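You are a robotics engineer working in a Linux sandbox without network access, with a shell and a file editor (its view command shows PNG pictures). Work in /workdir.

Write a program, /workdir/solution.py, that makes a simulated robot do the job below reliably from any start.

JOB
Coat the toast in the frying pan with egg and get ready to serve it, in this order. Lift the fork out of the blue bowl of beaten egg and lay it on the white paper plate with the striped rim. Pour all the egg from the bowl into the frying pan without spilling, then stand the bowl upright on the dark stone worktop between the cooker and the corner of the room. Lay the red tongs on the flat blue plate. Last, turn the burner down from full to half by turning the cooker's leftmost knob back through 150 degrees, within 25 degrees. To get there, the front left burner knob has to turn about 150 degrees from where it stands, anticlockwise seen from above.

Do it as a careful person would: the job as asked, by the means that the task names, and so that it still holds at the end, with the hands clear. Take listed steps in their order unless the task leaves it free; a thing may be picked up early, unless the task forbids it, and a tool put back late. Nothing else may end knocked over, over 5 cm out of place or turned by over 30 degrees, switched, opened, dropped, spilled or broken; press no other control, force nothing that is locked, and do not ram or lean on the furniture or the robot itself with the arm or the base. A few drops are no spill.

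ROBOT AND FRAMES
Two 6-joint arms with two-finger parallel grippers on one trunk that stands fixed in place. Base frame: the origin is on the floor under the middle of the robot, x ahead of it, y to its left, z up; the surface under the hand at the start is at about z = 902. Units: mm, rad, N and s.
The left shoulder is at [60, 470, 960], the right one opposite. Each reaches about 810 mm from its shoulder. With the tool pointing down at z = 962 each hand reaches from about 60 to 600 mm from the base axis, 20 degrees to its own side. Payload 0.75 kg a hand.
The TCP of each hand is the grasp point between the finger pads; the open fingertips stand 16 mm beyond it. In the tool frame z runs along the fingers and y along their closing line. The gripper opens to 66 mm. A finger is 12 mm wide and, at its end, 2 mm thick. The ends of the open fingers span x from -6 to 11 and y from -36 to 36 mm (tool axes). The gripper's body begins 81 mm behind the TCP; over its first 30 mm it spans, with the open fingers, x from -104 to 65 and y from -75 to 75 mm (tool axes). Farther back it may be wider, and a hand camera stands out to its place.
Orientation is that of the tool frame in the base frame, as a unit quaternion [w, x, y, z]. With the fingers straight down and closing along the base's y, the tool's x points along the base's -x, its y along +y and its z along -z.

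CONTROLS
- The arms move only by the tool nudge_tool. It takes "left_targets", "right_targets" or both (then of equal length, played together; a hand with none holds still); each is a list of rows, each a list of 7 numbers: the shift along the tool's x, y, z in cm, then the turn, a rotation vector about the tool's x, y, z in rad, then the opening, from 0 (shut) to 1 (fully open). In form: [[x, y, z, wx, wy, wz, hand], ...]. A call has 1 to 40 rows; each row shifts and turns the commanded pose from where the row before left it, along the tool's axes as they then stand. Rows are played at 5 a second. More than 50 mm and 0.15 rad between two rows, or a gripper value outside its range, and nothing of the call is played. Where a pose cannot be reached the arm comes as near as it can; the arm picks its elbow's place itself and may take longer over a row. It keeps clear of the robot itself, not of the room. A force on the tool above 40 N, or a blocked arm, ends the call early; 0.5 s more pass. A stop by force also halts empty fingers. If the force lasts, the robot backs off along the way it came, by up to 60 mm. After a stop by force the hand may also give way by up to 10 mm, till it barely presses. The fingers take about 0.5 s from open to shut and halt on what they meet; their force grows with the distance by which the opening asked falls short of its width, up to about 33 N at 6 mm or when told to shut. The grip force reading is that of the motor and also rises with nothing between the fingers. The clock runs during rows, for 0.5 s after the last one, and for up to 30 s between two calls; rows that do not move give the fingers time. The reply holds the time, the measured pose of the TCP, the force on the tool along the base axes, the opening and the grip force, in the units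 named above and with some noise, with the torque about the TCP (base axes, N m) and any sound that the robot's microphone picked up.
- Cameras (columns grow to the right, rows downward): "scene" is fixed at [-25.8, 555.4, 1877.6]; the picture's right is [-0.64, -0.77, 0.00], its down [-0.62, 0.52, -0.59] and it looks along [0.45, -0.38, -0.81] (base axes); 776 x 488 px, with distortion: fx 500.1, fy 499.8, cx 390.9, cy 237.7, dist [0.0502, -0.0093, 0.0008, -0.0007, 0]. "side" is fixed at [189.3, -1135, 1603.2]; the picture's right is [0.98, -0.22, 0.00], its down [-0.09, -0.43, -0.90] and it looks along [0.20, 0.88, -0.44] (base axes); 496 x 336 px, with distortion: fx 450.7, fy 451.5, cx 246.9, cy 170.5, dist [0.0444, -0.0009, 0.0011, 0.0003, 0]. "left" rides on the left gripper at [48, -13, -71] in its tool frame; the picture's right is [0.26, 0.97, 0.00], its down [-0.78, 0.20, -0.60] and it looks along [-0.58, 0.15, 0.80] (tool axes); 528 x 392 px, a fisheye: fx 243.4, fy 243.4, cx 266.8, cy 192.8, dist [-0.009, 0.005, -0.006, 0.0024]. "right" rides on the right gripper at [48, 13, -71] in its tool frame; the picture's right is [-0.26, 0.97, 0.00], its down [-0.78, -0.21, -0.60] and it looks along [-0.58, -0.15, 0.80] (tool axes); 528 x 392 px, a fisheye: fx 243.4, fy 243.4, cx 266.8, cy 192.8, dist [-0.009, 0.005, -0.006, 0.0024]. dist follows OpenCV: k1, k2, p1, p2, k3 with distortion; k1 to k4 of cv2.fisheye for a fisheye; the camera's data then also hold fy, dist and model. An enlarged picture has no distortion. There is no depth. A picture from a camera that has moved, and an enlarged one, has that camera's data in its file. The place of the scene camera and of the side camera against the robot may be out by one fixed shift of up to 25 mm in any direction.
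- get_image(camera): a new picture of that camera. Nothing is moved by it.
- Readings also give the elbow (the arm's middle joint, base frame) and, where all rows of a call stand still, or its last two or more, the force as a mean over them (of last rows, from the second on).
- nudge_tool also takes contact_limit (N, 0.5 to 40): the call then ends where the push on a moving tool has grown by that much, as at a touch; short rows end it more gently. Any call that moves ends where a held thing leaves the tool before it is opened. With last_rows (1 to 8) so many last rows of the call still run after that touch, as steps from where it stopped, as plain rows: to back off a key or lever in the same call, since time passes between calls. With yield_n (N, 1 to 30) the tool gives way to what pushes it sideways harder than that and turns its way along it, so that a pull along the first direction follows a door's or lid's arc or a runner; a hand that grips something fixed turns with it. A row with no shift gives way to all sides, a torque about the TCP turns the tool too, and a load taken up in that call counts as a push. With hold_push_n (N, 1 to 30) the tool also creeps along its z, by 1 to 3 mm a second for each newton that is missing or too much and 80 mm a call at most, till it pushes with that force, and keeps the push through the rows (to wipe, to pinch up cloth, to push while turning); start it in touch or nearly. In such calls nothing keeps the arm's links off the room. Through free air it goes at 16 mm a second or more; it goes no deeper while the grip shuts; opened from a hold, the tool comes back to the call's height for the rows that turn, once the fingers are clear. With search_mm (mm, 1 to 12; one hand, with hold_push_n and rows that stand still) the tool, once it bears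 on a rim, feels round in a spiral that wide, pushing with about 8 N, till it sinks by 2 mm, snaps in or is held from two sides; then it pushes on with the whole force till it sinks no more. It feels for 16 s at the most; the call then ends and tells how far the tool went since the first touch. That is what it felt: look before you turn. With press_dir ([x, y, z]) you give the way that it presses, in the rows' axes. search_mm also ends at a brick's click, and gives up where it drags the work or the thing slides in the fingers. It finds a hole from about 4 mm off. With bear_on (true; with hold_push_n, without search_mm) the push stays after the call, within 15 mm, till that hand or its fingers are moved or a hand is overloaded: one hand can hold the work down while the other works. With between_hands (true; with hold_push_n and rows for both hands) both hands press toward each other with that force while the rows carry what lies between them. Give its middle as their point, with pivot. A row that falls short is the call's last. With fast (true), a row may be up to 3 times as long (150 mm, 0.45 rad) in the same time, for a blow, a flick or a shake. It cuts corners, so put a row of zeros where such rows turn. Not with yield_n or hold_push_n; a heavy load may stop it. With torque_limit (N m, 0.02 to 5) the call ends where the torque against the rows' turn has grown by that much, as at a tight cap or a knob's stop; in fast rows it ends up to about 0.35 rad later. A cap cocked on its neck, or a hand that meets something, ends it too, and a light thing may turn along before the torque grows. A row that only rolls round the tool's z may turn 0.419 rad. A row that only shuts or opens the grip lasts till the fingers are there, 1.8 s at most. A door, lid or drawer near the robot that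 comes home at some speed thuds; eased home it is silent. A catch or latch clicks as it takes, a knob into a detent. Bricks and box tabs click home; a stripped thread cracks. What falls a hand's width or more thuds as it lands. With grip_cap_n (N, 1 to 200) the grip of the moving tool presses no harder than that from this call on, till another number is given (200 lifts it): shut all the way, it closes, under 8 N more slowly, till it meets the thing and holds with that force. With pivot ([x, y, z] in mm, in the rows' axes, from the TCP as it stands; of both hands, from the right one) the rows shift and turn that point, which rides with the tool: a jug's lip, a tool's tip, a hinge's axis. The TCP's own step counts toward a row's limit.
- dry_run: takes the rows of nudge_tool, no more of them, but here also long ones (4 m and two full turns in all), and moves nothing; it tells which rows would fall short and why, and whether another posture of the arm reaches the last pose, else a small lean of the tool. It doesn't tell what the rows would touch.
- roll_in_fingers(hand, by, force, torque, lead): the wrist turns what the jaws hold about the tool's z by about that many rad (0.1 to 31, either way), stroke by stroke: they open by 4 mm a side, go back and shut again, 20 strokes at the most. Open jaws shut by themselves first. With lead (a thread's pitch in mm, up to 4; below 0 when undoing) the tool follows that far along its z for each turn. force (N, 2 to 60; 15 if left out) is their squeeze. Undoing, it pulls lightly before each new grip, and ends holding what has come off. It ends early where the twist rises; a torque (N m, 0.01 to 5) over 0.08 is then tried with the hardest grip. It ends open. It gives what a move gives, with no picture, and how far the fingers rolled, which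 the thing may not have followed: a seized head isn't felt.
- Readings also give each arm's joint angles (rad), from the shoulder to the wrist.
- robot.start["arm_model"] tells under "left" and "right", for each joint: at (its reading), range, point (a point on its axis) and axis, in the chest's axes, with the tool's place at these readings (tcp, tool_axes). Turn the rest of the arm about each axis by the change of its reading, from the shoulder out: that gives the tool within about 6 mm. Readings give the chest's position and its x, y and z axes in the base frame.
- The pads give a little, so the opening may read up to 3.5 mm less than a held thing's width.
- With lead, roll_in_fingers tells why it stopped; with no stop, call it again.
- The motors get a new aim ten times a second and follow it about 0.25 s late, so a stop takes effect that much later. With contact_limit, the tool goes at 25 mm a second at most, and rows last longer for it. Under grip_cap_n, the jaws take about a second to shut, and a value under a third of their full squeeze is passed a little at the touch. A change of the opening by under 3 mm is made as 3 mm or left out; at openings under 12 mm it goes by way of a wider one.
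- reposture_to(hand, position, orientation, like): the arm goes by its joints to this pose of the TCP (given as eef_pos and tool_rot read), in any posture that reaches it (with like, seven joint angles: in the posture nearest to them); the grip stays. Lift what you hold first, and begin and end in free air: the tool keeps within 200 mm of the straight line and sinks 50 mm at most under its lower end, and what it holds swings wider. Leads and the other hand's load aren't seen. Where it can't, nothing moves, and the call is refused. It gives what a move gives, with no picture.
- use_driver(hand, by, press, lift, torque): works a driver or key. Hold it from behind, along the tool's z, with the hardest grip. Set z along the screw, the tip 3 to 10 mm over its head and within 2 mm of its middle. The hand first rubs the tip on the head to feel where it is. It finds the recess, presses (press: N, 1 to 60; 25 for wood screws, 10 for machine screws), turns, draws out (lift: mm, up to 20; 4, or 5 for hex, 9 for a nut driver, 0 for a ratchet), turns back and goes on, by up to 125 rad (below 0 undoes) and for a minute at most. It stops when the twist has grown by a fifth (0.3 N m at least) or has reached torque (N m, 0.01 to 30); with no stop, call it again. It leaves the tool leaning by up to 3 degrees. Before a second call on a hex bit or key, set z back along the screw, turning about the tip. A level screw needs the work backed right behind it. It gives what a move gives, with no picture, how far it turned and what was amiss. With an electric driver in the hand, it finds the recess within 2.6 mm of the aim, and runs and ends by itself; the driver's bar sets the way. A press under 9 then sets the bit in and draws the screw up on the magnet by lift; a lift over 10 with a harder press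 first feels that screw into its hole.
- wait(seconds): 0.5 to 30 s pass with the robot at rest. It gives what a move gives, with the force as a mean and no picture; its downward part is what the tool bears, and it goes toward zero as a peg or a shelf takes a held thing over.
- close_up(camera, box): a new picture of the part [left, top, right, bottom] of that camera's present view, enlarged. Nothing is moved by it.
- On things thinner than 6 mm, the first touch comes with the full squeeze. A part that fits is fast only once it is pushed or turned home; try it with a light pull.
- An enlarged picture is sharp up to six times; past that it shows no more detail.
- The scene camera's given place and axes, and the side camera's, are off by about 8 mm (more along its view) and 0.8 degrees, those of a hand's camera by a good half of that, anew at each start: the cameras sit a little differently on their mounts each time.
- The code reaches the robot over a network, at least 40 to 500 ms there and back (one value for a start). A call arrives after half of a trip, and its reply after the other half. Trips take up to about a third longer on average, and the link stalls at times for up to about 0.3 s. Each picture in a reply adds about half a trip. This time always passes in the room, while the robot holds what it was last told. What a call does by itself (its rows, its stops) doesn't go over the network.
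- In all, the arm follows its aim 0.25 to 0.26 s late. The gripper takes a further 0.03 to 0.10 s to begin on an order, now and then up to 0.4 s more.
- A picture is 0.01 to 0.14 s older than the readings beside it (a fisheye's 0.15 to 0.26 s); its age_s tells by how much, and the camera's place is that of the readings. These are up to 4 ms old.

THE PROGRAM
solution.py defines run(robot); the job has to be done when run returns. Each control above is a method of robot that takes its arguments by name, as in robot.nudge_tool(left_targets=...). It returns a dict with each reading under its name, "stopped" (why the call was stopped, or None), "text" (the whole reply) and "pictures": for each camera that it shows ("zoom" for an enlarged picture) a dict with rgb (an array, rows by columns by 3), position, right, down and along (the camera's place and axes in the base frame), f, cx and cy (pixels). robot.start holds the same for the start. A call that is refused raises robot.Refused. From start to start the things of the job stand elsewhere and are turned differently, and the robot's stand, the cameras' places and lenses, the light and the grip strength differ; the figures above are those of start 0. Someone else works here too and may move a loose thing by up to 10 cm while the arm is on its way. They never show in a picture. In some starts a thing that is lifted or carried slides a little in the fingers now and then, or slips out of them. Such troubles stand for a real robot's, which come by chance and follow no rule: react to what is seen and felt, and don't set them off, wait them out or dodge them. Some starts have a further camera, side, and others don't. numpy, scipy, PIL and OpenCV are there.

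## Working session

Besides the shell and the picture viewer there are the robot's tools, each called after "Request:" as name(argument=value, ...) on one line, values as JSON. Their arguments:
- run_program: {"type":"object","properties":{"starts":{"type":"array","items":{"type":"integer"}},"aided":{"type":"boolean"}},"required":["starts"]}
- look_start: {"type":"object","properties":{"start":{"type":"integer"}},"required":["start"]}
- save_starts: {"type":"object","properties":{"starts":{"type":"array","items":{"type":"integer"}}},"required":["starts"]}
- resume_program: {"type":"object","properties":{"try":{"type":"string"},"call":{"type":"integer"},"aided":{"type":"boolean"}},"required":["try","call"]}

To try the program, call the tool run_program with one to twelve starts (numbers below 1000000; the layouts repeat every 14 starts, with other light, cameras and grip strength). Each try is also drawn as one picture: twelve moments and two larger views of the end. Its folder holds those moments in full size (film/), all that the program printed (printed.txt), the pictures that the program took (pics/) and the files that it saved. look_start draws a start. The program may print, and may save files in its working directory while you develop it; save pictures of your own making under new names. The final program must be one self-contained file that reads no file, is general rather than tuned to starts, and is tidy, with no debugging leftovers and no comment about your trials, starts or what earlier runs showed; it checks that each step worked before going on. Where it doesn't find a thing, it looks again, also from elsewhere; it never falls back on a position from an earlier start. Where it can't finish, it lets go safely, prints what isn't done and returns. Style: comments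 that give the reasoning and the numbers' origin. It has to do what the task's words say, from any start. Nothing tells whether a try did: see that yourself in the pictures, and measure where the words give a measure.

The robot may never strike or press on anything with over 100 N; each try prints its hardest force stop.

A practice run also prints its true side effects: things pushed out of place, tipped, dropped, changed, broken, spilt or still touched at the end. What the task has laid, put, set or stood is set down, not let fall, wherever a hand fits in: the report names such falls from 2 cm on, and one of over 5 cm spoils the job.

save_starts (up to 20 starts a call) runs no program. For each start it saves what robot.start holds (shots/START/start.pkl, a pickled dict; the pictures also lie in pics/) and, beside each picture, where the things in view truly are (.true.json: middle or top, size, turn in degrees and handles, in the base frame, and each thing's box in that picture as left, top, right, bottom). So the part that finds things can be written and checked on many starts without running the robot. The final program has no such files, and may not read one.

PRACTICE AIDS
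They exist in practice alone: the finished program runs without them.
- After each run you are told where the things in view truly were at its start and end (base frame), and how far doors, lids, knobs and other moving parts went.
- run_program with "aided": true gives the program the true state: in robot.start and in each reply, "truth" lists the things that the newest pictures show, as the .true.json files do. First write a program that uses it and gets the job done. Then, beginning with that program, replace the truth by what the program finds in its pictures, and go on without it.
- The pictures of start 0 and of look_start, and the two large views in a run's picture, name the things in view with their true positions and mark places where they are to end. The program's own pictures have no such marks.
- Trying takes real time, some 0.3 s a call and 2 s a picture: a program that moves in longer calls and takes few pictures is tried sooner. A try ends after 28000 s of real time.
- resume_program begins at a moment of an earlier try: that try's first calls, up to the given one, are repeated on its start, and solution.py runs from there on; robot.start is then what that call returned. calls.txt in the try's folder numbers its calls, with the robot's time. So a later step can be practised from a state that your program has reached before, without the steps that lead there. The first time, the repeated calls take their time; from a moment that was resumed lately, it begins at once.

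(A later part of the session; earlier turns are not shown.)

```bash
cd /workdir; cat dev/p1_core.py dev/p0_dev.py dev/p2_arm.py
```

```text
"""Coat the toast with egg and get ready to serve it.

The arms' readings are off by some degrees, so the program first looks round with both hand cameras and
works out the joints' zero errors from those pictures. From then on it knows where its fingers and cameras
truly are, finds each thing anew just before it reaches for it, and checks each step by eye or by feel.
Lengths are in mm, in the base frame; angles are in rad unless they go through rad().
"""
from types import SimpleNamespace

import cv2
import numpy as np
import scipy.sparse as sparse
from scipy import ndimage
from scipy.optimize import least_squares
from scipy.sparse.linalg import spsolve
from scipy.spatial import cKDTree
from scipy.spatial.transform import Rotation

rad = np.radians
norm = np.linalg.norm
UP = np.array([0.0, 0.0, 1.0])
DOWN = np.diag([-1.0, 1.0, -1.0])  # the tool pointing down, closing along y


class Failed(Exception):
    """A step could not be done; the text says what is amiss."""


class Slipped(Exception):
    """The shut fingers hold nothing."""


# ---------------------------------------------------------------- geometry

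def unit(v):
    v = np.asarray(v, float)
    return v / (norm(v, axis=-1, keepdims=True) + 1e-12)


def turn(vector):
    """The matrix of a rotation vector."""
    return cv2.Rodrigues(np.array(vector, float))[0]


def rotvec(R):
    return Rotation.from_matrix(R).as_rotvec()


def Rz(a):
    c, s = np.cos(a), np.sin(a)
    return np.array([[c, -s, 0], [s, c, 0], [0, 0, 1.0]])


def Ry(a):
    c, s = np.cos(a), np.sin(a)
    return np.array([[c, 0, s], [0, 1.0, 0], [-s, 0, c]])


def wrap(a, period=2 * np.pi):
    return (a + period / 2) % period - period / 2


def level(a):
    """The level unit vector(s) at heading a."""
    return np.stack([np.cos(a), np.sin(a), np.zeros_like(a, float)], -1)


def heading(v):
    return np.arctan2(v[1], v[0])


def at_height(p, z):
    return np.array([p[0], p[1], z], float)


def tool_down(yaw=0.0, lean=0.0, lean_to=0.0):
    """The tool pointing down, turned by yaw about the vertical, then its tip leaned towards heading lean_to."""
    return turn(-lean * level(lean_to + np.pi / 2)) @ Rz(yaw) @ DOWN


def between(a, b, s):
    """The pose a fraction s of the way from pose a to pose b; a pose is (position, rotation matrix)."""
    return a[0] + s * (b[0] - a[0]), a[1] @ turn(s * rotvec(a[1].T @ b[1]))


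def apart(a, b):
    """The distance and the angle between two poses."""
    return np.array([norm(b[0] - a[0]), norm(rotvec(a[1].T @ b[1]))])


def compose(a, b):
    return a[0] + a[1] @ b[0], a[1] @ b[1]


def invert(a):
    return -a[1].T @ a[0], a[1].T


def raised(pose, height):
    return pose[0] + height * UP, pose[1]


def placed(pose, points):
    """Points given in a pose's own frame, in the frame that the pose is given in."""
    return pose[0] + points @ pose[1].T


def level_gap(a, b):
    return norm((a - b)[..., :2], axis=-1)


def box_points(xs, ys, zs):
    return np.array([[x, y, z] for x in xs for y in ys for z in zs], float)


# ---------------------------------------------------------------- the arms' kinematics

# Link lengths as robot.start["arm_model"] gives them: the elbow lies 300 along and 60 beside the upper arm.
UPPER, FOREARM, HAND = np.array([60.0, 0.0, 300.0]), 300.0, 200.0
UPPER_LEN, UPPER_BEND = norm(UPPER), np.arctan2(UPPER[0], UPPER[2])
JOINTS = [0, 1, 3, 4, 5, 6]  # the third of the seven readings is no joint
# How far each joint gives under the arm's weight, in rad per mm of lever (fitted to pictures of the room).
SAG = np.array([0.0, 0.0, 6e-5, 0.0, 0.0, 0.0])


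class Chain:
    """One arm's joints, and the errors of its readings as far as they have been worked out."""

    def __init__(self, side, model, chest):
        self.shoulder = np.array(chest, float) + model["point"][1]
        self.mirror = -1.0 if side == "left" else 1.0  # the left arm's rolling joints count the other way
        self.limits = np.array(model["range"], float)[JOINTS]
        # Zero errors of the six joints, then shift and turn of the camera on its mount.
        self.errors, self.shift = np.zeros(12), np.zeros(3)

    def forward(self, q):
        """The TCP's position and rotation, the elbow and the wrist."""
        m = self.mirror
        R = Rz(m * q[0]) @ Ry(q[1])
        elbow = self.shoulder + R @ UPPER
        R = R @ Ry(q[2])
        wrist = elbow + R[:, 2] * FOREARM
        R = R @ Rz(m * q[3]) @ Ry(q[4]) @ Rz(m * q[5])
        return wrist + R[:, 2] * HAND, R, elbow, wrist

    def stretch(self, p, R):
        """The distance from shoulder to wrist; the straight arm gives 606."""
        return norm(p - R[:, 2] * HAND - self.shoulder)

    def inverse(self, p, R):
        """The joint angles with the elbow up and the wrist bent down; out of reach, those of the straight arm."""
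        w = p - R[:, 2] * HAND - self.shoulder
        bend = np.arccos(np.clip((w @ w - UPPER_LEN ** 2 - FOREARM ** 2) / (2 * UPPER_LEN * FOREARM), -1, 1))
        lift = np.arctan2(np.hypot(w[0], w[1]), w[2]) - np.arctan2(FOREARM * np.sin(bend),
                                                                   UPPER_LEN + FOREARM * np.cos(bend))
        M = (Rz(heading(w)) @ Ry(lift + bend)).T @ R
        m = self.mirror
        return np.array([m * heading(w), lift - UPPER_BEND, bend + UPPER_BEND, m * np.arctan2(M[1, 2], M[0, 2]),
                         np.arccos(np.clip(M[2, 2], -1, 1)), m * np.arctan2(M[2, 1], -M[2, 0])])

    def joint_error(self, q, errors):
        p, R, elbow, wrist = self.forward(q)
        lever = level(self.mirror * q[0]) @ ((p + wrist) / 2 - elbow)
        return errors[:6] + SAG * lever

    def adopt(self, errors):
        """Pictures leave a shift of the whole arm open. It is chosen so that the fingertips are read rightly in a
        plain pose ahead of the shoulder, which brings both arms into one frame within a few mm."""
        self.errors, self.shift = errors, np.zeros(3)
        plain = self.shoulder + [340, 0, 40]
        self.shift = plain - self.true_pose(plain, DOWN)[0]

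    def true_pose(self, p, R, errors=None):
        """Where the tool is when it is read at (p, R)."""
        q = self.inverse(p, R)
        p, R = self.forward(q + self.joint_error(q, self.errors if errors is None else errors))[:2]
        return p + self.shift, R

    def readings(self, p, R):
        """The joint angles that are read when the tool is truly at (p, R)."""
        q = self.inverse(p - self.shift, R)
        return q - self.joint_error(q, self.errors)

    def camera_pose(self, read, mount, errors):
        p, R = self.true_pose(*read, errors)
        return p + R @ (mount[0] + errors[6:9]), R @ turn(errors[9:]) @ mount[1]

    def margin(self, p, R):
        """How comfortably a true pose is reached: mm of spare stretch, or of joint travel at the hand's length."""
        q = self.readings(p, R)
        spare = np.minimum(q - self.limits[:, 0], self.limits[:, 1] - q)[[0, 1, 3, 4, 5]].min()
        straight_wrist = q[4] - 0.15  # there the two rolling joints would have to flip
        return min(UPPER_LEN + FOREARM - self.stretch(p - self.shift, R), HAND * min(spare, straight_wrist))


# ---------------------------------------------------------------- pictures

# Shares of a colour in the whole brightness, so that they hold in any light; the 40 tames the grain in the dark.
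COLOURS = {
    "blue": lambda r, g, b: (b - r) / (r + g + b + 40),
    "yellow": lambda r, g, b: (np.minimum(r, g) - b) / (r + g + b + 40),
    "golden": lambda r, g, b: np.minimum(r - b, 3 * (r - g) - 1.5 * (g - b)) / (r + g + b + 100),  # toast, wood
    "red": lambda r, g, b: (r - np.maximum(g, b)) / (r + g + b + 40),
    "white": lambda r, g, b: np.minimum(np.minimum(r, g), b) / 255,
    "light": lambda r, g, b: (r + g + b) / 765,
    "b-r": lambda r, g, b: (b - r) / 255,
}

# One finger as four cross-sections (tool axes, y from its inner face), measured in pictures, plus 2 mm all round.
FINGER = np.array([[[x, y, z] for x in xs for y in ys] for z, xs, ys in [
    (18, (-7, 11), (-2, 5)), (0, (-12, 17), (-2, 12)), (-45, (-27, 34), (1, 29)), (-78, (-22, 32), (4, 34))]], float)


class View:
    """A hand camera's fisheye picture with the camera's pose (C, R), which follows the arm's calibration."""

    def __init__(self, picture, chain, read, opening):
        self.rgb = np.ascontiguousarray(picture["rgb"])
        self.f = np.array([picture["f"], picture["fy"]], float)
        self.centre = np.array([picture["cx"], picture["cy"]], float)
        self.dist = np.r_[picture["dist"][::-1], 1]
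        axes = Rotation.from_matrix(np.array([picture[k] for k in ("right", "down", "along")]).T).as_matrix()
        self.chain, self.read, self.opening = chain, read, opening
        self.mount = compose(invert(read), (np.array(picture["position"], float), axes))
        self.place()

    def place(self):
        self.C, self.R = self.chain.camera_pose(self.read, self.mount, self.chain.errors)
        self.tool = self.chain.true_pose(*self.read)
        self.layers = {}

    def layer(self, name):
        """One of the COLOURS as an image, with NaN where the fingers or the lens's black corners hide the room."""
        if name not in self.layers:
            image = COLOURS[name](*self.rgb.astype(np.float32).transpose(2, 0, 1))
            self.layers[name] = np.where(self.hidden(), np.float32("nan"), image)
        return self.layers[name]

    def hidden(self):
        if "hidden" not in self.layers:
            rows, columns = np.indices(self.rgb.shape[:2])
            mask = (np.hypot(columns - self.centre[0], rows - self.centre[1]) > 1.08 * self.f[0]).astype(np.uint8)
            for side in (-1, 1):
                corners = placed(self.tool, (FINGER + [0, self.opening / 2, 0]) * [1, side, 1])
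                # Straight edges bend in a fisheye, so the finger is filled in as many thin slices.
                steps = np.linspace(0, len(corners) - 1, 25)
                slices = [corners[int(s)] + s % 1 * (corners[int(np.ceil(s))] - corners[int(s)]) for s in steps]
                for pair in zip(slices, slices[1:]):
                    pixels = np.clip(self.project(np.vstack(pair)), -3000, 3000).astype(np.int32)
                    cv2.fillConvexPoly(mask, cv2.convexHull(pixels), 1)
            self.layers["hidden"] = mask > 0
        return self.layers["hidden"]

    def bearings(self, pixels):
        """Unit rays through pixels, in the camera's axes."""
        xy = (np.asarray(pixels, float).reshape(-1, 2) - self.centre) / self.f
        a = bent = norm(xy, axis=1) + 1e-12
        for _ in range(6):
            a = bent / np.polyval(self.dist, a * a)
        return np.c_[xy * (np.sin(a) / bent)[:, None], np.cos(a)]

    def project(self, points):
        c = (points - self.C) @ self.R
        r = norm(c[..., :2], axis=-1, keepdims=True) + 1e-12
        a = np.minimum(np.arctan2(r, c[..., 2:]), 1.5)
        return c[..., :2] * a * np.polyval(self.dist, a * a) / r * self.f + self.centre

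    def sample(self, points, name=None):
        """A layer's values at a 2-D grid of points, NaN where they aren't seen."""
        uv = self.project(points).astype(np.float32)
        if name is None: return cv2.remap(self.rgb, uv[..., 0], uv[..., 1], cv2.INTER_LINEAR)  #DEV
        return cv2.remap(self.layer(name), uv[..., 0], uv[..., 1], cv2.INTER_LINEAR, borderValue=float("nan"))


# ---------------------------------------------------------------- calibration

def feature_tracks(views):
    """Points of the room seen in three views or more, as lists of (view number, bearing)."""
    sift = cv2.SIFT_create(nfeatures=1500, contrastThreshold=0.012, enable_precise_upscale=True)
    found = []
    for view in views:
        keys, desc = sift.detectAndCompute(cv2.cvtColor(view.rgb, cv2.COLOR_RGB2GRAY), None)
        if desc is None:
            keys, desc = [], np.zeros((0, 128), np.float32)
        pixels = np.array([k.pt for k in keys]).reshape(-1, 2)
        found.append((pixels, view.bearings(pixels), np.sqrt(desc / (desc.sum(1, keepdims=True) + 1e-6))))
    parent = {}

    def root(node):
        while parent.setdefault(node, node) != node:
            node = parent[node]
        return node

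    for i, (pix_i, ray_i, desc_i) in enumerate(found):
        for j, (pix_j, ray_j, desc_j) in enumerate(found[:i]):
            if min(len(pix_i), len(pix_j)) < 20:
                continue
            alike = desc_i @ desc_j.T
            a, b = np.arange(len(pix_i)), alike.argmax(1)
            second, best = np.sqrt(np.maximum(2 - 2 * np.partition(alike, -2, axis=1)[:, -2:], 1e-9)).T
            keep = (alike.argmax(0)[b] == a) & (best < 0.8 * second)  # mutual, and Lowe's ratio test
            keep &= norm(pix_i - pix_j[b], axis=1) > 3  # what stays put in the picture is the fingers
            wi, wj = ray_i @ views[i].R.T, ray_j[b] @ views[j].R.T
            # The readings are good to some degrees (0.15 rad allowed), which already rules out wild matches.
            keep &= np.abs((unit(np.cross(wi, views[j].C - views[i].C)) * wj).sum(1)) < 0.15
            keep &= ((wi * wj).sum(1) > 0.6) & (ray_i[:, 2] > 0.3) & (ray_j[b, 2] > 0.3)
            a, b = a[keep], b[keep]
            if len(a) < 14:
                continue
            inliers = cv2.findEssentialMat(ray_i[a, :2] / ray_i[a, 2:], ray_j[b, :2] / ray_j[b, 2:], np.eye(3),
                                           cv2.USAC_MAGSAC, 0.999, 0.004)[1]  # 0.004 rad is one pixel
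            if inliers is not None and inliers.sum() >= 12:
                for u, v in zip(a[inliers.ravel() > 0], b[inliers.ravel() > 0]):
                    parent[root((i, u))] = root((j, v))
    groups = {}
    for node in list(parent):
        groups.setdefault(root(node), []).append(node)
    return [[(i, found[i][1][u]) for i, u in group] for group in groups.values()
            if len(group) >= 3 and len({i for i, _ in group}) == len(group)]


def calibrate(chain, views):
    """Bundle adjustment: find the joint and mount errors under which all views agree on the room's points.

    Returns, for each view, how many of its points then lie within a pixel of where they should.
    """
    points, seen_in, seen_point, bearings = [], [], [], []
    for track in feature_tracks(views):
        origins = np.array([views[i].C for i, _ in track])
        rays = np.array([views[i].R @ b for i, b in track])
        across = np.eye(3) - rays[:, :, None] * rays[:, None, :]
        if np.linalg.eigvalsh(across.sum(0))[0] < 0.01:  # rays nearly parallel: no depth
            continue
        x = np.linalg.solve(across.sum(0), np.einsum("nij,nj->i", across, origins))
        if (unit(x - origins) * rays).sum(1).min() > 0.98 and norm(x - origins, axis=1).min() > 80:
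            seen_in += [i for i, _ in track]
            bearings += [b for _, b in track]
            seen_point += [len(points)] * len(track)
            points.append(x)
    n = len(views)
    if len(points) < 30:
        return np.zeros(n, int)
    X, vi, pi, bearings = np.array(points), np.array(seen_in), np.array(seen_point), np.array(bearings)
    errors, own = chain.errors.copy(), np.zeros((n, 6))
    # Expected sizes: the task's 2 to 6 degrees come from the wrist; a mount is off by some mm and half a degree.
    # Each view may also stray from the model by a little (own), for the play in the gears.
    spread = np.r_[rad([0.1, 0.7, 0.7, 3, 3, 3]), [5] * 3, rad([0.4] * 3),
                   np.tile([0.5] * 3 + [rad(0.08)] * 3, n), np.full(X.size, 1e3)]
    steps = np.r_[[1e-4] * 6, [1e-2] * 3, [1e-4] * 3]
    columns = np.c_[np.tile(np.arange(12), (len(vi), 1)), 12 + vi[:, None] * 6 + np.arange(6),
                    12 + own.size + pi[:, None] * 3 + np.arange(3)]
    f = views[0].f[0]
    for round_ in range(25):
        C, R, slope = np.zeros((n, 3)), np.zeros((n, 3, 3)), np.zeros((n, 6, 12))
        for i, v in enumerate(views):
            c, r = chain.camera_pose(v.read, v.mount, errors)
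            for k, h in enumerate(steps):
                ck, rk = chain.camera_pose(v.read, v.mount, errors + h * np.eye(12)[k])
                d = rk @ r.T
                slope[i, :, k] = np.r_[ck - c, d[2, 1], d[0, 2], d[1, 0]] / h
            C[i], R[i] = c + own[i, :3], turn(own[i, 3:]) @ r
        to_point = X[pi] - C[vi]
        u, w = unit(to_point), np.einsum("nij,nj->ni", R[vi], bearings)
        miss = norm(u - w, axis=1) * f
        # A Cauchy loss that narrows from 10 pixels to 0.6; a good feature is right to 0.4 pixels.
        weight = f / 0.4 / np.sqrt(1 + (miss / max(0.6, 10 * 0.75 ** round_)) ** 2)
        by_point = (np.eye(3) - u[:, :, None] * u[:, None, :]) / norm(to_point, axis=1)[:, None, None]
        by_pose = np.concatenate([-by_point, np.cross(np.eye(3), w[:, None, :])], 2)
        blocks = np.concatenate([by_pose @ slope[vi], by_pose, by_point], 2) * weight[:, None, None]
        J = sparse.csr_matrix((blocks.ravel(), (np.repeat(np.arange(3 * len(vi)), 21),
                                                np.repeat(columns, 3, 0).ravel())), (3 * len(vi), len(spread)))
        prior = np.r_[errors, own.ravel(), np.zeros(X.size)] / spread ** 2
        change = -spsolve((J.T @ J + sparse.diags(spread ** -2)).tocsc(),
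                          J.T @ ((u - w) * weight[:, None]).ravel() + prior)
        errors += change[:12]
        own += change[12:12 + own.size].reshape(own.shape)
        X += change[-X.size:].reshape(X.shape)
    chain.adopt(errors)
    for view in views:
        view.place()
    calibrate.debug = dict(X=X, own=own, miss=miss, vi=vi, pi=pi)  #DEV
    return np.bincount(vi[miss < 1], minlength=n)
import re, pickle, time, traceback  #DEV
np.set_printoptions(precision=1,suppress=True,linewidth=200,legacy='1.25')  #DEV
_TR=[]  #DEV
def TRACE(*a):  #DEV
    _TR.append(' '.join(map(str,a)))  #DEV
KEPT=[]; MOVES=[]; NOTES={}; T0=time.time(); DRY=True  #DEV
def KEEP(view,side): KEPT.append(view); TRACE(f'   view {len(KEPT)-1} {side} wall={time.time()-T0:.0f}')  #DEV
def LOG(arm,rows,options,free=False):  #DEV
    r=arm.reply; p,R=arm.pose; F=np.array(r[arm.side+'_ft_force']); MOVES.append((arm.side,arm.chain.inverse(*arm.told),arm.chain.inverse(*arm.read),F,r[arm.side+'_wrist_torque'],len(rows),arm.way.copy(),free,arm.chain.readings(*arm.goal),bool(arm.held),r['t'],r['stopped']))  #DEV
    TRACE(f"   t={r['t']:.1f} wall={time.time()-T0:.0f} {arm.side[0]} n={len(rows)} {options or ''} p={p.round(0)} off={(p-arm.goal[0]).round(1)} rot={np.degrees(rotvec(R@arm.goal[1].T))} m={arm.chain.margin(p,R):.0f} F={F.round(0)} w={arm.width} g={r[arm.side+'_gripper_force']}", r['stopped'] or '', *[f'{k}={v}' for k,v in r.items() if 'sound' in k or 'hear' in k or 'short' in k])  #DEV
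def DUMP(**k): open('trace.txt','w').write('\n'.join(_TR)); pickle.dump(dict(views=[dict(v.__dict__,layers={},chain=v.chain and (v.chain.mirror,v.chain.errors)) for v in KEPT],moves=MOVES,notes=NOTES,**k),open('log.pkl','wb'))  #DEV
def SAY(*a): TRACE('  >',re.sub(r'(\.\d{3})\d+',r'\1',' '.join(map(str,a)).replace('Thing(at=array','(').replace('array','')))  #DEV


# ---------------------------------------------------------------- the arms

FULL_OPEN = 66.0
STILL = [0.0] * 6


class Arm:
    """Moves one hand by true poses and keeps track of the pose that it was last told."""

    def __init__(self, robot, side):
        self.robot, self.side = robot, side
        self.chain = Chain(side, robot.start["arm_model"][side], robot.start["chest position"])
        self.reply = robot.start
        self.told = self.read
        self.goal = self.pose
        self.opening = FULL_OPEN
        self.held = None  # what the fingers hold: its points, the tool's pose in its frame, where it was taken
        self.way = np.zeros(6, int)  # 1 where a joint's reading last went up
        self.lag = np.zeros((2, 6))  # by that way and by joint

    @property
    def read(self):
        w, x, y, z = self.reply[self.side + "_tool_rot"]
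        return np.array(self.reply[self.side + "_eef_pos"], float), Rotation.from_quat([x, y, z, w]).as_matrix()

    @property
    def pose(self):
        return self.chain.true_pose(*self.read)

    @property
    def width(self):
        return self.reply[self.side + "_width"]

    def play(self, rows, **options):
        self.reply = self.robot.nudge_tool(**{self.side + "_targets": rows}, **options)
        return self.reply["stopped"]

    def follow(self, poses, speed=150.0, spin=0.6, rest=1, free=True, **options):
        """Go through true poses in straight lines, at mm/s and rad/s. Returns why it was stopped, or None.

        Friction makes each joint stop short, by an amount that depends on which way it last turned. That lag is
        added to its aim, and learned anew from every move that is free of contact.
        """
        start, told, rows = self.pose, self.told, []
        turned_at, joints, hand = self.chain.inverse(*self.read), np.arange(6), self.opening / FULL_OPEN
        for pose in poses:
            n = int(np.ceil(5 * max(*apart(start, pose) / [speed, spin], 0.01)))
            for k in range(1, n + 1):
                q = self.chain.readings(*between(start, pose, k / n))
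                moves = np.abs(q - turned_at) > 0.003
                self.way, turned_at = np.where(moves, q > turned_at, self.way), np.where(moves, q, turned_at)
                aim = self.chain.forward(q + self.lag[self.way, joints])[:2]
                shift, twist = told[1].T @ (aim[0] - told[0]), rotvec(told[1].T @ aim[1])
                parts = int(max(norm(shift) / 49, norm(twist) / 0.148)) + 1  # a row's limits
                for j in range(parts):
                    rows.append(np.r_[turn(-twist * j / parts) @ shift / parts / 10, twist / parts, hand])
                told = aim
            start = pose
        rows = [row.tolist() for row in rows] + [STILL + [hand]] * rest
        self.goal = poses[-1]
        for k in range(0, len(rows), 40):
            stopped = self.play(rows[k:k + 40], **options)
            if stopped:
                LOG(self, rows, options)  #DEV
                self.told = self.read
                return stopped
        self.told = told
        LOG(self, rows, options, free)  #DEV
        if free:
            lag = self.chain.inverse(*told) - self.chain.inverse(*self.read)
            self.lag[self.way, joints] = np.clip(lag, -0.09, 0.09)
        return None

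    def move(self, poses, **pace):
        """Follow poses through free air. Friction alone can read as a push, so a stop is given two more tries."""
        for _ in range(3):
            stopped = self.follow(poses, **pace)
            self.check_grip()
            if not stopped:
                return
            poses = poses[np.argmin([apart(self.pose, pose) @ [1, 200] for pose in poses]):]
        raise Failed(f"the {self.side} arm is held up: {stopped}")

    def settle(self, within=3.0):
        """Aim at the goal again until the TCP is within so many mm of it."""
        for _ in range(2):
            if norm(self.goal[0] - self.pose[0]) > within:
                self.move([self.goal], speed=60)

    def grip(self, opening, rows=1):
        self.opening = opening
        self.play([STILL + [opening / FULL_OPEN]] * rows)
        LOG(self, [0] * rows, {})  #DEV

    def check_grip(self):
        if self.held and self.width < 1.0:  # the thinnest thing held, the bowl's wall, reads over 2
            self.held = None
            raise Slipped

    def look(self):
        view = View(self.robot.get_image(camera=self.side)["pictures"][self.side], self.chain, self.read, self.width)
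        KEEP(view, self.side)  #DEV
        return view
```

```bash
cd /workdir; cat dev/p3_see.py
```

```text
# ---------------------------------------------------------------- finding things

def plane_grid(centre, half, step, axes=np.eye(3)):
    """A square grid of points round centre in the plane of the first two axes; rows go along the first."""
    s = np.arange(-half, half + step / 2, step)
    return centre + s[:, None, None] * axes[:, 0] + s[None, :, None] * axes[:, 1]


def mean_under(image, kernel, least=0.5):
    """At each cell, the mean of the seen cells under the kernel; NaN where less than a share of them is seen."""
    kernel = (kernel / kernel.sum()).astype(np.float32)
    seen = cv2.filter2D(np.isfinite(image).astype(np.float32), -1, kernel, borderType=cv2.BORDER_CONSTANT)
    total = cv2.filter2D(np.nan_to_num(image).astype(np.float32), -1, kernel, borderType=cv2.BORDER_CONSTANT)
    return np.where(seen > least, total / np.maximum(seen, 1e-3), np.nan)


def ring_kernel(inner, outer, step):
    r = norm(plane_grid(np.zeros(3), step * np.ceil(outer / step), step), axis=2)
    return (r >= inner) & (r <= outer)


def best_cell(score, grid):
    score = np.nan_to_num(score, nan=-9)
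    cell = np.unravel_index(score.argmax(), score.shape)
    return score[cell], grid[cell]


def edge_rays(view, layer, points, outward, reach, least):
    """For each point, the ray to where the layer falls most steeply within reach along outward; NaN if nowhere."""
    offsets = np.linspace(-reach - 2, reach + 2, int(4 * reach) + 9)  # half-millimetre steps
    profile = view.sample(points[:, None] + offsets[:, None] * outward[:, None], layer)
    fall = ndimage.gaussian_filter1d(np.nan_to_num(profile[:, :-4] - profile[:, 4:]), 1.0, axis=1)
    k = np.clip(fall.argmax(1), 1, fall.shape[1] - 2)
    before, peak, after = (fall[np.arange(len(k)), k + d] for d in (-1, 0, 1))
    shift = offsets[k + 2] + 0.25 * np.clip((before - after) / np.minimum(before - 2 * peak + after, -1e-9), -1, 1)
    seen = np.isfinite(profile).all(1)
    rays = unit(points + shift[:, None] * outward - view.C)
    return np.where((seen & (peak > least))[:, None], rays, np.nan), seen


def fit_ring(view, layer, centre, radius, least=0.03, give=15.0, far_side=False):
    """Fit a level round rim to the edges in a picture; its height may stray by about give.

    Returns its centre, the share of the rim that is in sight, and the share of that which lies on an edge.
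    """
    outward, first = level(np.arange(0, 2 * np.pi, rad(2))), centre

    def miss(c):
        return norm(view.C + rays * ((c[2] - view.C[2]) / rays[:, 2:]) - c, axis=1) - radius

    for reach in (14, 8, 4, 3):
        points = centre + radius * outward
        rays, seen = edge_rays(view, layer, points, outward, reach, least)
        if far_side:  # on the near side the wall shows below the rim and makes the outline
            seen &= (unit(view.C - points) * outward).sum(1) < 0.1
        rays = rays[seen & np.isfinite(rays[:, 0])]
        if len(rays) < 20:
            return centre, seen.mean(), 0.0
        centre = least_squares(lambda c: np.r_[np.arcsinh(miss(c) / (reach / 6)), (c - first) / [100, 100, give]],
                               centre, loss="cauchy").x
    return centre, seen.mean(), (np.abs(miss(centre)) < 1.5).sum() / seen.sum()


# Sizes as the hand cameras measure them; heights are above the worktop.
BOWL_R, BOWL_H, EAR_R, EAR_SPREAD = 95.0, 57.0, 120.0, rad(22)
PAPER_R, PAPER_H = 84.0, 12.0
PLATE_R, PLATE_H = 100.0, 18.0
PAN_R, PAN_H, TOAST_H = 124.0, 53.0, 18.0
# The middle line of the pan's handle: distances from the pan's middle, and heights. It is 30 wide and 20 thick.
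HANDLE = ([PAN_R, 180, 215, 250, 290], [46, 57, 67, 70, 63])
FORK_H, TONGS_H = 22.0, 15.0
# Half the fork's width along its length, from the end of the handle to the tines.
FORK_SHAPE = ([-68, -60, -36, -10, 10, 15, 30, 68], [4, 7, 5.5, 3.7, 2.7, 3.3, 10.5, 10])


class Thing(SimpleNamespace):
    """What was seen of a thing: its place (at), how well it matched (score) and whatever else its finder tells."""


def search_grid(near, span, size, z, step):
    """A level grid that holds a thing of the given size anywhere within span of near, and where it may lie."""
    grid = plane_grid(at_height(near, z), step * np.ceil((span + size) / step), step)
    return grid, np.where(norm(grid[..., :2] - near[:2], axis=2) <= span, 0.0, np.nan)


def bowl_roughly(view, top, near, span):
    """The middle of the bowl's blue rim to some 5 mm, even from so near that the fingers hide half of it; or None."""
    grid, allowed = search_grid(near, span, 120, top + BOWL_H, 4)
    blue = view.sample(grid, "blue").clip(0, 0.2)
    score = mean_under(blue, ring_kernel(84, 93, 4), 0.4) - mean_under(blue, ring_kernel(100, 116, 4), 0.3)
    score, centre = best_cell(score + allowed, grid)
    return centre if score > 0.05 else None


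def find_bowl(view, top, near, span):
    """The bowl; at is the rim's middle, ears the heading of the line through its two ears."""
    centre = bowl_roughly(view, top, near, span)
    if centre is None:
        return None
    centre, in_sight, on_edge = fit_ring(view, "b-r", centre, BOWL_R, far_side=True)
    if in_sight < 0.25 or on_edge < 0.4 or abs(centre[2] - top - BOWL_H) > 30:  # the ears take a quarter of the rim
        return None
    angles = np.arange(0, 2 * np.pi, rad(2))
    outward = level(angles)
    beyond = view.sample(centre - [0, 0, 4] + outward[:, None] * np.arange(102, 109)[:, None], "blue")
    vote = np.nan_to_num(beyond.clip(0.02, 0.1).mean(1) - 0.06)
    vote[(unit(view.C - centre - BOWL_R * outward) * outward).sum(1) > 0.3] = 0  # the wall shows there
    on_ear = np.clip(1 + (EAR_SPREAD - np.abs(wrap(angles[:90, None] - angles, np.pi))) / rad(5), 0, 2) - 1
    return Thing(at=centre, score=in_sight * on_edge / norm(view.C - centre), ears=angles[(on_ear @ vote).argmax()])


def find_paper_plate(view, top, near, span):
    """The paper plate: white in the middle, striped round it, dark beyond."""
    grid, allowed = search_grid(near, span, 105, top + PAPER_H, 2)
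    white = view.sample(grid, "white")
    stripes = np.abs(white - mean_under(white, np.ones((7, 7))))
    score = mean_under(white, ring_kernel(0, 55, 2), 0.25) - mean_under(white, ring_kernel(92, 104, 2), 0.25)
    score = np.minimum(score, 6 * mean_under(stripes, ring_kernel(68, 78, 2), 0.25))
    score, centre = best_cell(score + allowed, grid)
    if score < 0.25:
        return None
    centre, in_sight, on_edge = fit_ring(view, "light", centre, PAPER_R, give=6)
    if in_sight < 0.25 or on_edge < 0.6:
        return None
    return Thing(at=centre, score=in_sight * on_edge / norm(view.C - centre))


def find_butter(view, plate):
    """The pale yellow pat of butter on the paper plate; offset is from the plate's middle."""
    grid, allowed = search_grid(plate.at, 45, 14, plate.at[2] - 4, 2)
    yellow = mean_under(view.sample(grid, "yellow"), ring_kernel(0, 11, 2)) + allowed
    score, centre = best_cell(yellow - np.nanmedian(np.r_[yellow.ravel(), 0]), grid)
    return Thing(offset=centre - plate.at, score=unit(view.C - centre)[2]) if score > 0.02 else None


def find_blue_plate(view, top, near, span):
    grid, allowed = search_grid(near, span, 125, top + PLATE_H, 4)
    blue = view.sample(grid, "blue").clip(0, 0.15)
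    score = mean_under(blue, ring_kernel(50, 96, 4), 0.3) - mean_under(blue, ring_kernel(104, 122, 4), 0.25)
    score, centre = best_cell(score + allowed, grid)
    if score < 0.06:
        return None
    centre, in_sight, on_edge = fit_ring(view, "b-r", centre, PLATE_R, give=6)
    if in_sight < 0.2 or on_edge < 0.7 or abs(centre[2] - top - PLATE_H) > 20:  # the bowl's rim is 40 mm higher
        return None
    return Thing(at=centre, score=in_sight * on_edge / norm(view.C - centre))


def find_pan(view, top, near, span):
    """The pan by its rim's light edge, sought round the golden toast and, as egg may hide that, round near."""
    grid, allowed = search_grid(near, span, 110, top + TOAST_H, 4)
    golden = view.sample(grid, "golden").clip(0, 0.15) * (view.sample(grid, "light") > 0.3)
    score = mean_under(golden, ring_kernel(0, 50, 4), 0.6) - 2 * mean_under(golden, ring_kernel(78, 104, 4), 0.4)
    rims = []
    for middle in best_cell(score + allowed, grid)[1], near:
        grid, allowed = search_grid(middle, 50, 135, top + PAN_H, 2)
        light = np.log(view.sample(grid, "light").clip(0, 0.4) + 0.04)
        rim, beyond, wall = (mean_under(light, ring_kernel(r, r + 4, 2), 0.4) for r in (119, 126, 108))
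        rims.append(best_cell(np.minimum(rim - beyond, 2 * (rim - wall) + 0.1) + allowed, grid))
    contrast, centre = max(rims, key=lambda rim: rim[0])
    centre, in_sight, on_edge = fit_ring(view, "light", centre, PAN_R, least=0.01, give=4)
    if in_sight < 0.4 or contrast * on_edge < 0.13 or abs(centre[2] - top - PAN_H) > 20:
        return None
    return Thing(at=centre, score=in_sight * on_edge / norm(view.C - centre))


def handle_line(pan, headings, along):
    """Points on the middle line of the pan's handle, were it at these headings."""
    rise = np.interp(along, *HANDLE) - PAN_H
    return pan.at + level(np.asarray(headings))[..., None, :] * along[:, None] + UP * rise[:, None]


def find_handle(view, pan):
    """The heading of the pan's wooden handle."""
    angles = np.arange(0, 2 * np.pi, rad(0.5))
    wood = view.sample(handle_line(pan, angles, np.arange(150, 290, 4.0)) + 4 * UP, "golden") > 0.05
    wood = ndimage.gaussian_filter1d(wood.mean(1), 5, mode="wrap")
    wood -= (np.roll(wood, 22) + np.roll(wood, -22)) / 2
    return Thing(yaw=angles[wood.argmax()], score=wood.max()) if wood.max() > 0.35 else None


def match_outline(image, grid, allowed, step, length, distance_outside, yaw=None):
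    """The place and heading at which a shape best covers the image's high values and has low ones round it.

    Hidden parts count for nothing until they make up over a third of the shape. With yaw, only headings within
    11 degrees of it are tried.
    """
    u, v = plane_grid(np.zeros(3), step * np.ceil(length / step), step)[..., :2].transpose(2, 0, 1)
    seen, image = np.isfinite(image).astype(np.float32), np.nan_to_num(image).astype(np.float32)

    def mean(weights):
        total, share = (cv2.filter2D(layer, -1, (weights / weights.sum()).astype(np.float32),
                                     borderType=cv2.BORDER_CONSTANT) for layer in (image, seen))
        return total / np.maximum(share, 0.65)

    def at_heading(a):
        d = distance_outside(u * np.cos(a) + v * np.sin(a), v * np.cos(a) - u * np.sin(a))
        inside, flank = np.clip(0.5 - d / step, 0, 1), np.clip(3 - np.abs(d - 4), 0, 1)
        return (*best_cell(mean(inside) - mean(flank) + allowed, grid), a)

    headings = rad(np.arange(0, 360, 4)) if yaw is None else yaw + rad(np.arange(-8, 9, 4))
    rough = max(map(at_heading, headings), key=lambda m: m[0])
    return max(map(at_heading, rough[2] + rad(np.arange(-3, 4))), key=lambda m: m[0])


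def find_fork(view, room, near, span, yaw=None):
    """The fork by its outline against the egg, where both its ends are sunk, or against any even ground."""
    step = 1.0 if span < 80 else 2.0
    grid, allowed = search_grid(near, span, 80, near[2], step)
    if level_gap(near, room.bowl.at) < 40 and span < 80:
        first, last, yellow = -34, 44, view.sample(grid, "yellow")
        egg = np.nanpercentile(np.r_[yellow[level_gap(grid, room.bowl.at) < 55], 0], 70)
        odd = np.clip(1.6 - 2 * yellow / max(egg, 0.1), 0, 1)
        odd[view.sample(grid, "blue") > 0.12] = np.nan
        glare = view.sample(grid, "white") > 0.72
    else:
        first, last, light = -66, 64, view.sample(grid, "light")
        light[np.abs(level_gap(grid, room.paper.at) - 79) < 21] = np.nan  # the stripes, and the plate's edge
        light[view.sample(grid, "blue") > 0.12] = np.nan
        size = 2 * int(22 / step) + 1  # twice the fork's greatest width
        filled = np.nan_to_num(np.where(np.isnan(light), mean_under(light, np.ones((size, size)), 0.02), light))
        ground = cv2.medianBlur((filled.clip(0, 1) * 255).astype(np.uint8), size) / 255
        odd = np.clip(np.abs(light - ground) / (0.08 + 0.1 * ground), 0, 1)
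        glare = light > 0.85
    odd[glare] *= 0.35  # a lamp's streak has the fork's shape, but the steel is never bright all over
    score, centre, yaw = match_outline(odd, grid, allowed, step, last + 12, lambda u, v: np.maximum(
        np.abs(v) - np.interp(u, *FORK_SHAPE), np.where((u < first) | (u > last), 99, -99)), yaw)
    find_fork.debug = score, centre, yaw  #DEV
    return Thing(at=centre, score=score, yaw=yaw) if score > 0.5 else None


def find_tongs(view, room, near, span, yaw=None):
    """The tongs as a red V; at is the middle of its axis, yaw the heading of its tips."""
    grid, allowed = search_grid(near, span, 160, near[2], 2)
    red = (view.sample(grid, "red") / 0.25).clip(0, 1)

    def outside(u, v):  # the legs spread by 0.107 mm a mm, and are bare steel from 36 to 81
        leg = np.abs(np.abs(v) - 20 - 0.107 * u) - 3
        return np.where((np.abs(u) > 150) | (np.abs(u - 58) < 17), 99, np.maximum.reduce(
            [leg, np.abs(u) - 136, 22 - np.abs(u - 58)]))

    score, centre, yaw = match_outline(red, grid, allowed, 2, 150, outside, yaw)
    find_tongs.debug = score, centre, yaw  #DEV
    return Thing(at=centre, score=score, yaw=yaw) if score > 0.35 else None


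def egg_share(view, pose, radius):
    """The share of yellow on what is seen of a disc at this pose; NaN if too little of it is seen."""
    grid = plane_grid(np.zeros(3), radius, 2.0)
    yellow = view.sample(placed(pose, grid), "yellow")[norm(grid, axis=2) < radius]
    seen = np.isfinite(yellow)
    return (yellow[seen] > 0.15).mean() if seen.mean() > 0.2 else np.nan


# The bowl's own frame: origin in the middle of its rim, z up, x towards the grip.
BOWL_BODY = np.vstack([r * level(np.arange(0, 2 * np.pi, np.pi / 24)) + [0, 0, z]
                       for r, z in ((91, 0), (BOWL_R, -10), (78, -BOWL_H))])


def fit_held_bowl(view, pose):
    """The lifted bowl's pose by its blue outline, starting from the pose it should have; None if it isn't there."""
    x, spread = np.zeros(5), np.array([8, 8, 8, 0.2, 0.2])

    def moved(x):
        return pose[0] + x[:3], pose[1] @ turn([x[3], x[4], 0])

    def miss(x):
        p, R = moved(x)
        to_point = p + outline @ R.T - view.C
        return ((to_point - rays * norm(to_point, axis=1)[:, None]) * outward).sum(1)

    for reach in (24, 14, 8, 4):
        p, R = moved(x)
        points = p + BOWL_BODY @ R.T
        sight = unit(points - view.C)
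        hull = cv2.convexHull(view.project(points).astype(np.float32), returnPoints=False).ravel()
        outward = unit(np.cross(sight[hull], sight[np.roll(hull, 1)] - sight[np.roll(hull, -1)]))
        outward *= np.sign((outward * (sight[hull] - sight.mean(0))).sum(1))[:, None]
        rays = edge_rays(view, "b-r", points[hull], outward, reach, 0.03)[0]
        good = np.isfinite(rays[:, 0])
        if good.sum() < 20:
            return None
        outline, rays, outward = BOWL_BODY[hull[good]], rays[good], outward[good]
        x = least_squares(lambda x: np.r_[np.arcsinh(miss(x) / (reach / 4)), x / spread], x, x_scale=spread,
                          loss="cauchy").x
    fit_held_bowl.debug=(miss(x),len(hull))  #DEV
    return moved(x) if (np.abs(miss(x)) < 2.5).sum() > 0.45 * len(hull) else None  # ears and hand take the rest


# The knob's own frame: origin where its axis meets the sloping panel, x up the slope, z out of the panel.
# The marks round it, measured in close-ups: the lamp, the dot of the burner's sign, "HI", "2" and "5".
PANEL = Ry(rad(-25))
MARKS = np.array([[-37.6, -42.1, 1], [38.9, 21.3, 0], [26.8, -22.7, 0], [-17.4, 29.4, 0], [-33.7, -6.7, 0]])
LAMP_H, BAR_H = -39.0, 30.0  # the lamp above the worktop; the top of the knob's bar above the panel


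def find_lamp(view, top, near, span):
    """The cooker's red lamp, 10 mm wide, which glows between the two left knobs while a burner is on."""
    grid, allowed = search_grid(near, span, 20, top + LAMP_H, 2)
    glow = view.sample(grid, "red").clip(0, 0.06) / 0.06 * view.sample(grid, "light").clip(0, 0.6) / 0.6
    round_it = cv2.dilate(np.nan_to_num(glow), ring_kernel(11, 16, 2).astype(np.uint8))
    score, centre = best_cell(mean_under(glow, ring_kernel(0, 4.5, 2)) - round_it + allowed, grid)
    return Thing(at=centre, score=score) if score > 0.45 else None


def find_knob(view, near):
    """The leftmost knob by the marks round it: its frame (at, axes) and the angle of its white pointer."""
    x, spread = np.zeros(6), np.array([30, 30, 15, 0.02, 0.02, 0.1])

    def miss(x):
        to_mark = near + x[:3] + MARKS @ (turn(x[3:]) @ PANEL).T - view.C
        return to_mark - rays * norm(to_mark, axis=1)[:, None]

    for reach in (7, 4, 3):
        at, axes, rays = near + x[:3], turn(x[3:]) @ PANEL, []
        for mark in MARKS:
            grid = plane_grid(at + axes @ mark, reach + 8, 0.25, axes)
            white = view.sample(grid, "white")
            white = np.nan_to_num(white, nan=np.nanmin(np.r_[white.ravel(), 1]))
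            blob = ndimage.gaussian_filter(white, 10) - ndimage.gaussian_filter(white, 20)
            rays.append(unit(best_cell(blob[32:-32, 32:-32], grid[32:-32, 32:-32])[1] - view.C))
        x = least_squares(lambda x: np.r_[miss(x).ravel() / (reach / 8), x / spread], x, x_scale=spread,
                          loss="cauchy").x
    find_knob.debug=(miss(x)@axes,x)  #DEV
    if (norm(miss(x), axis=1) < 1.0).sum() < 4:
        return None
    at, axes = near + x[:3], turn(x[3:]) @ PANEL
    angles = np.arange(0, 2 * np.pi, rad(1))
    line = level(angles)[:, None] * np.arange(10, 18.0)[:, None] + BAR_H * UP  # the pointer runs from 8 to 19 mm
    left, middle, right = (view.sample(at + (line + s * level(angles + np.pi / 2)[:, None]) @ axes.T, "white")
                           for s in (3, 0, -3))
    stroke = np.nan_to_num(middle - np.maximum(left, right))
    stroke = ndimage.gaussian_filter1d(np.median(stroke, axis=1), 3, mode="wrap")
    if stroke.max() < 0.1:
        return None
    return Thing(at=at, axes=axes, pointer=angles[stroke.argmax()], score=stroke.max())
```

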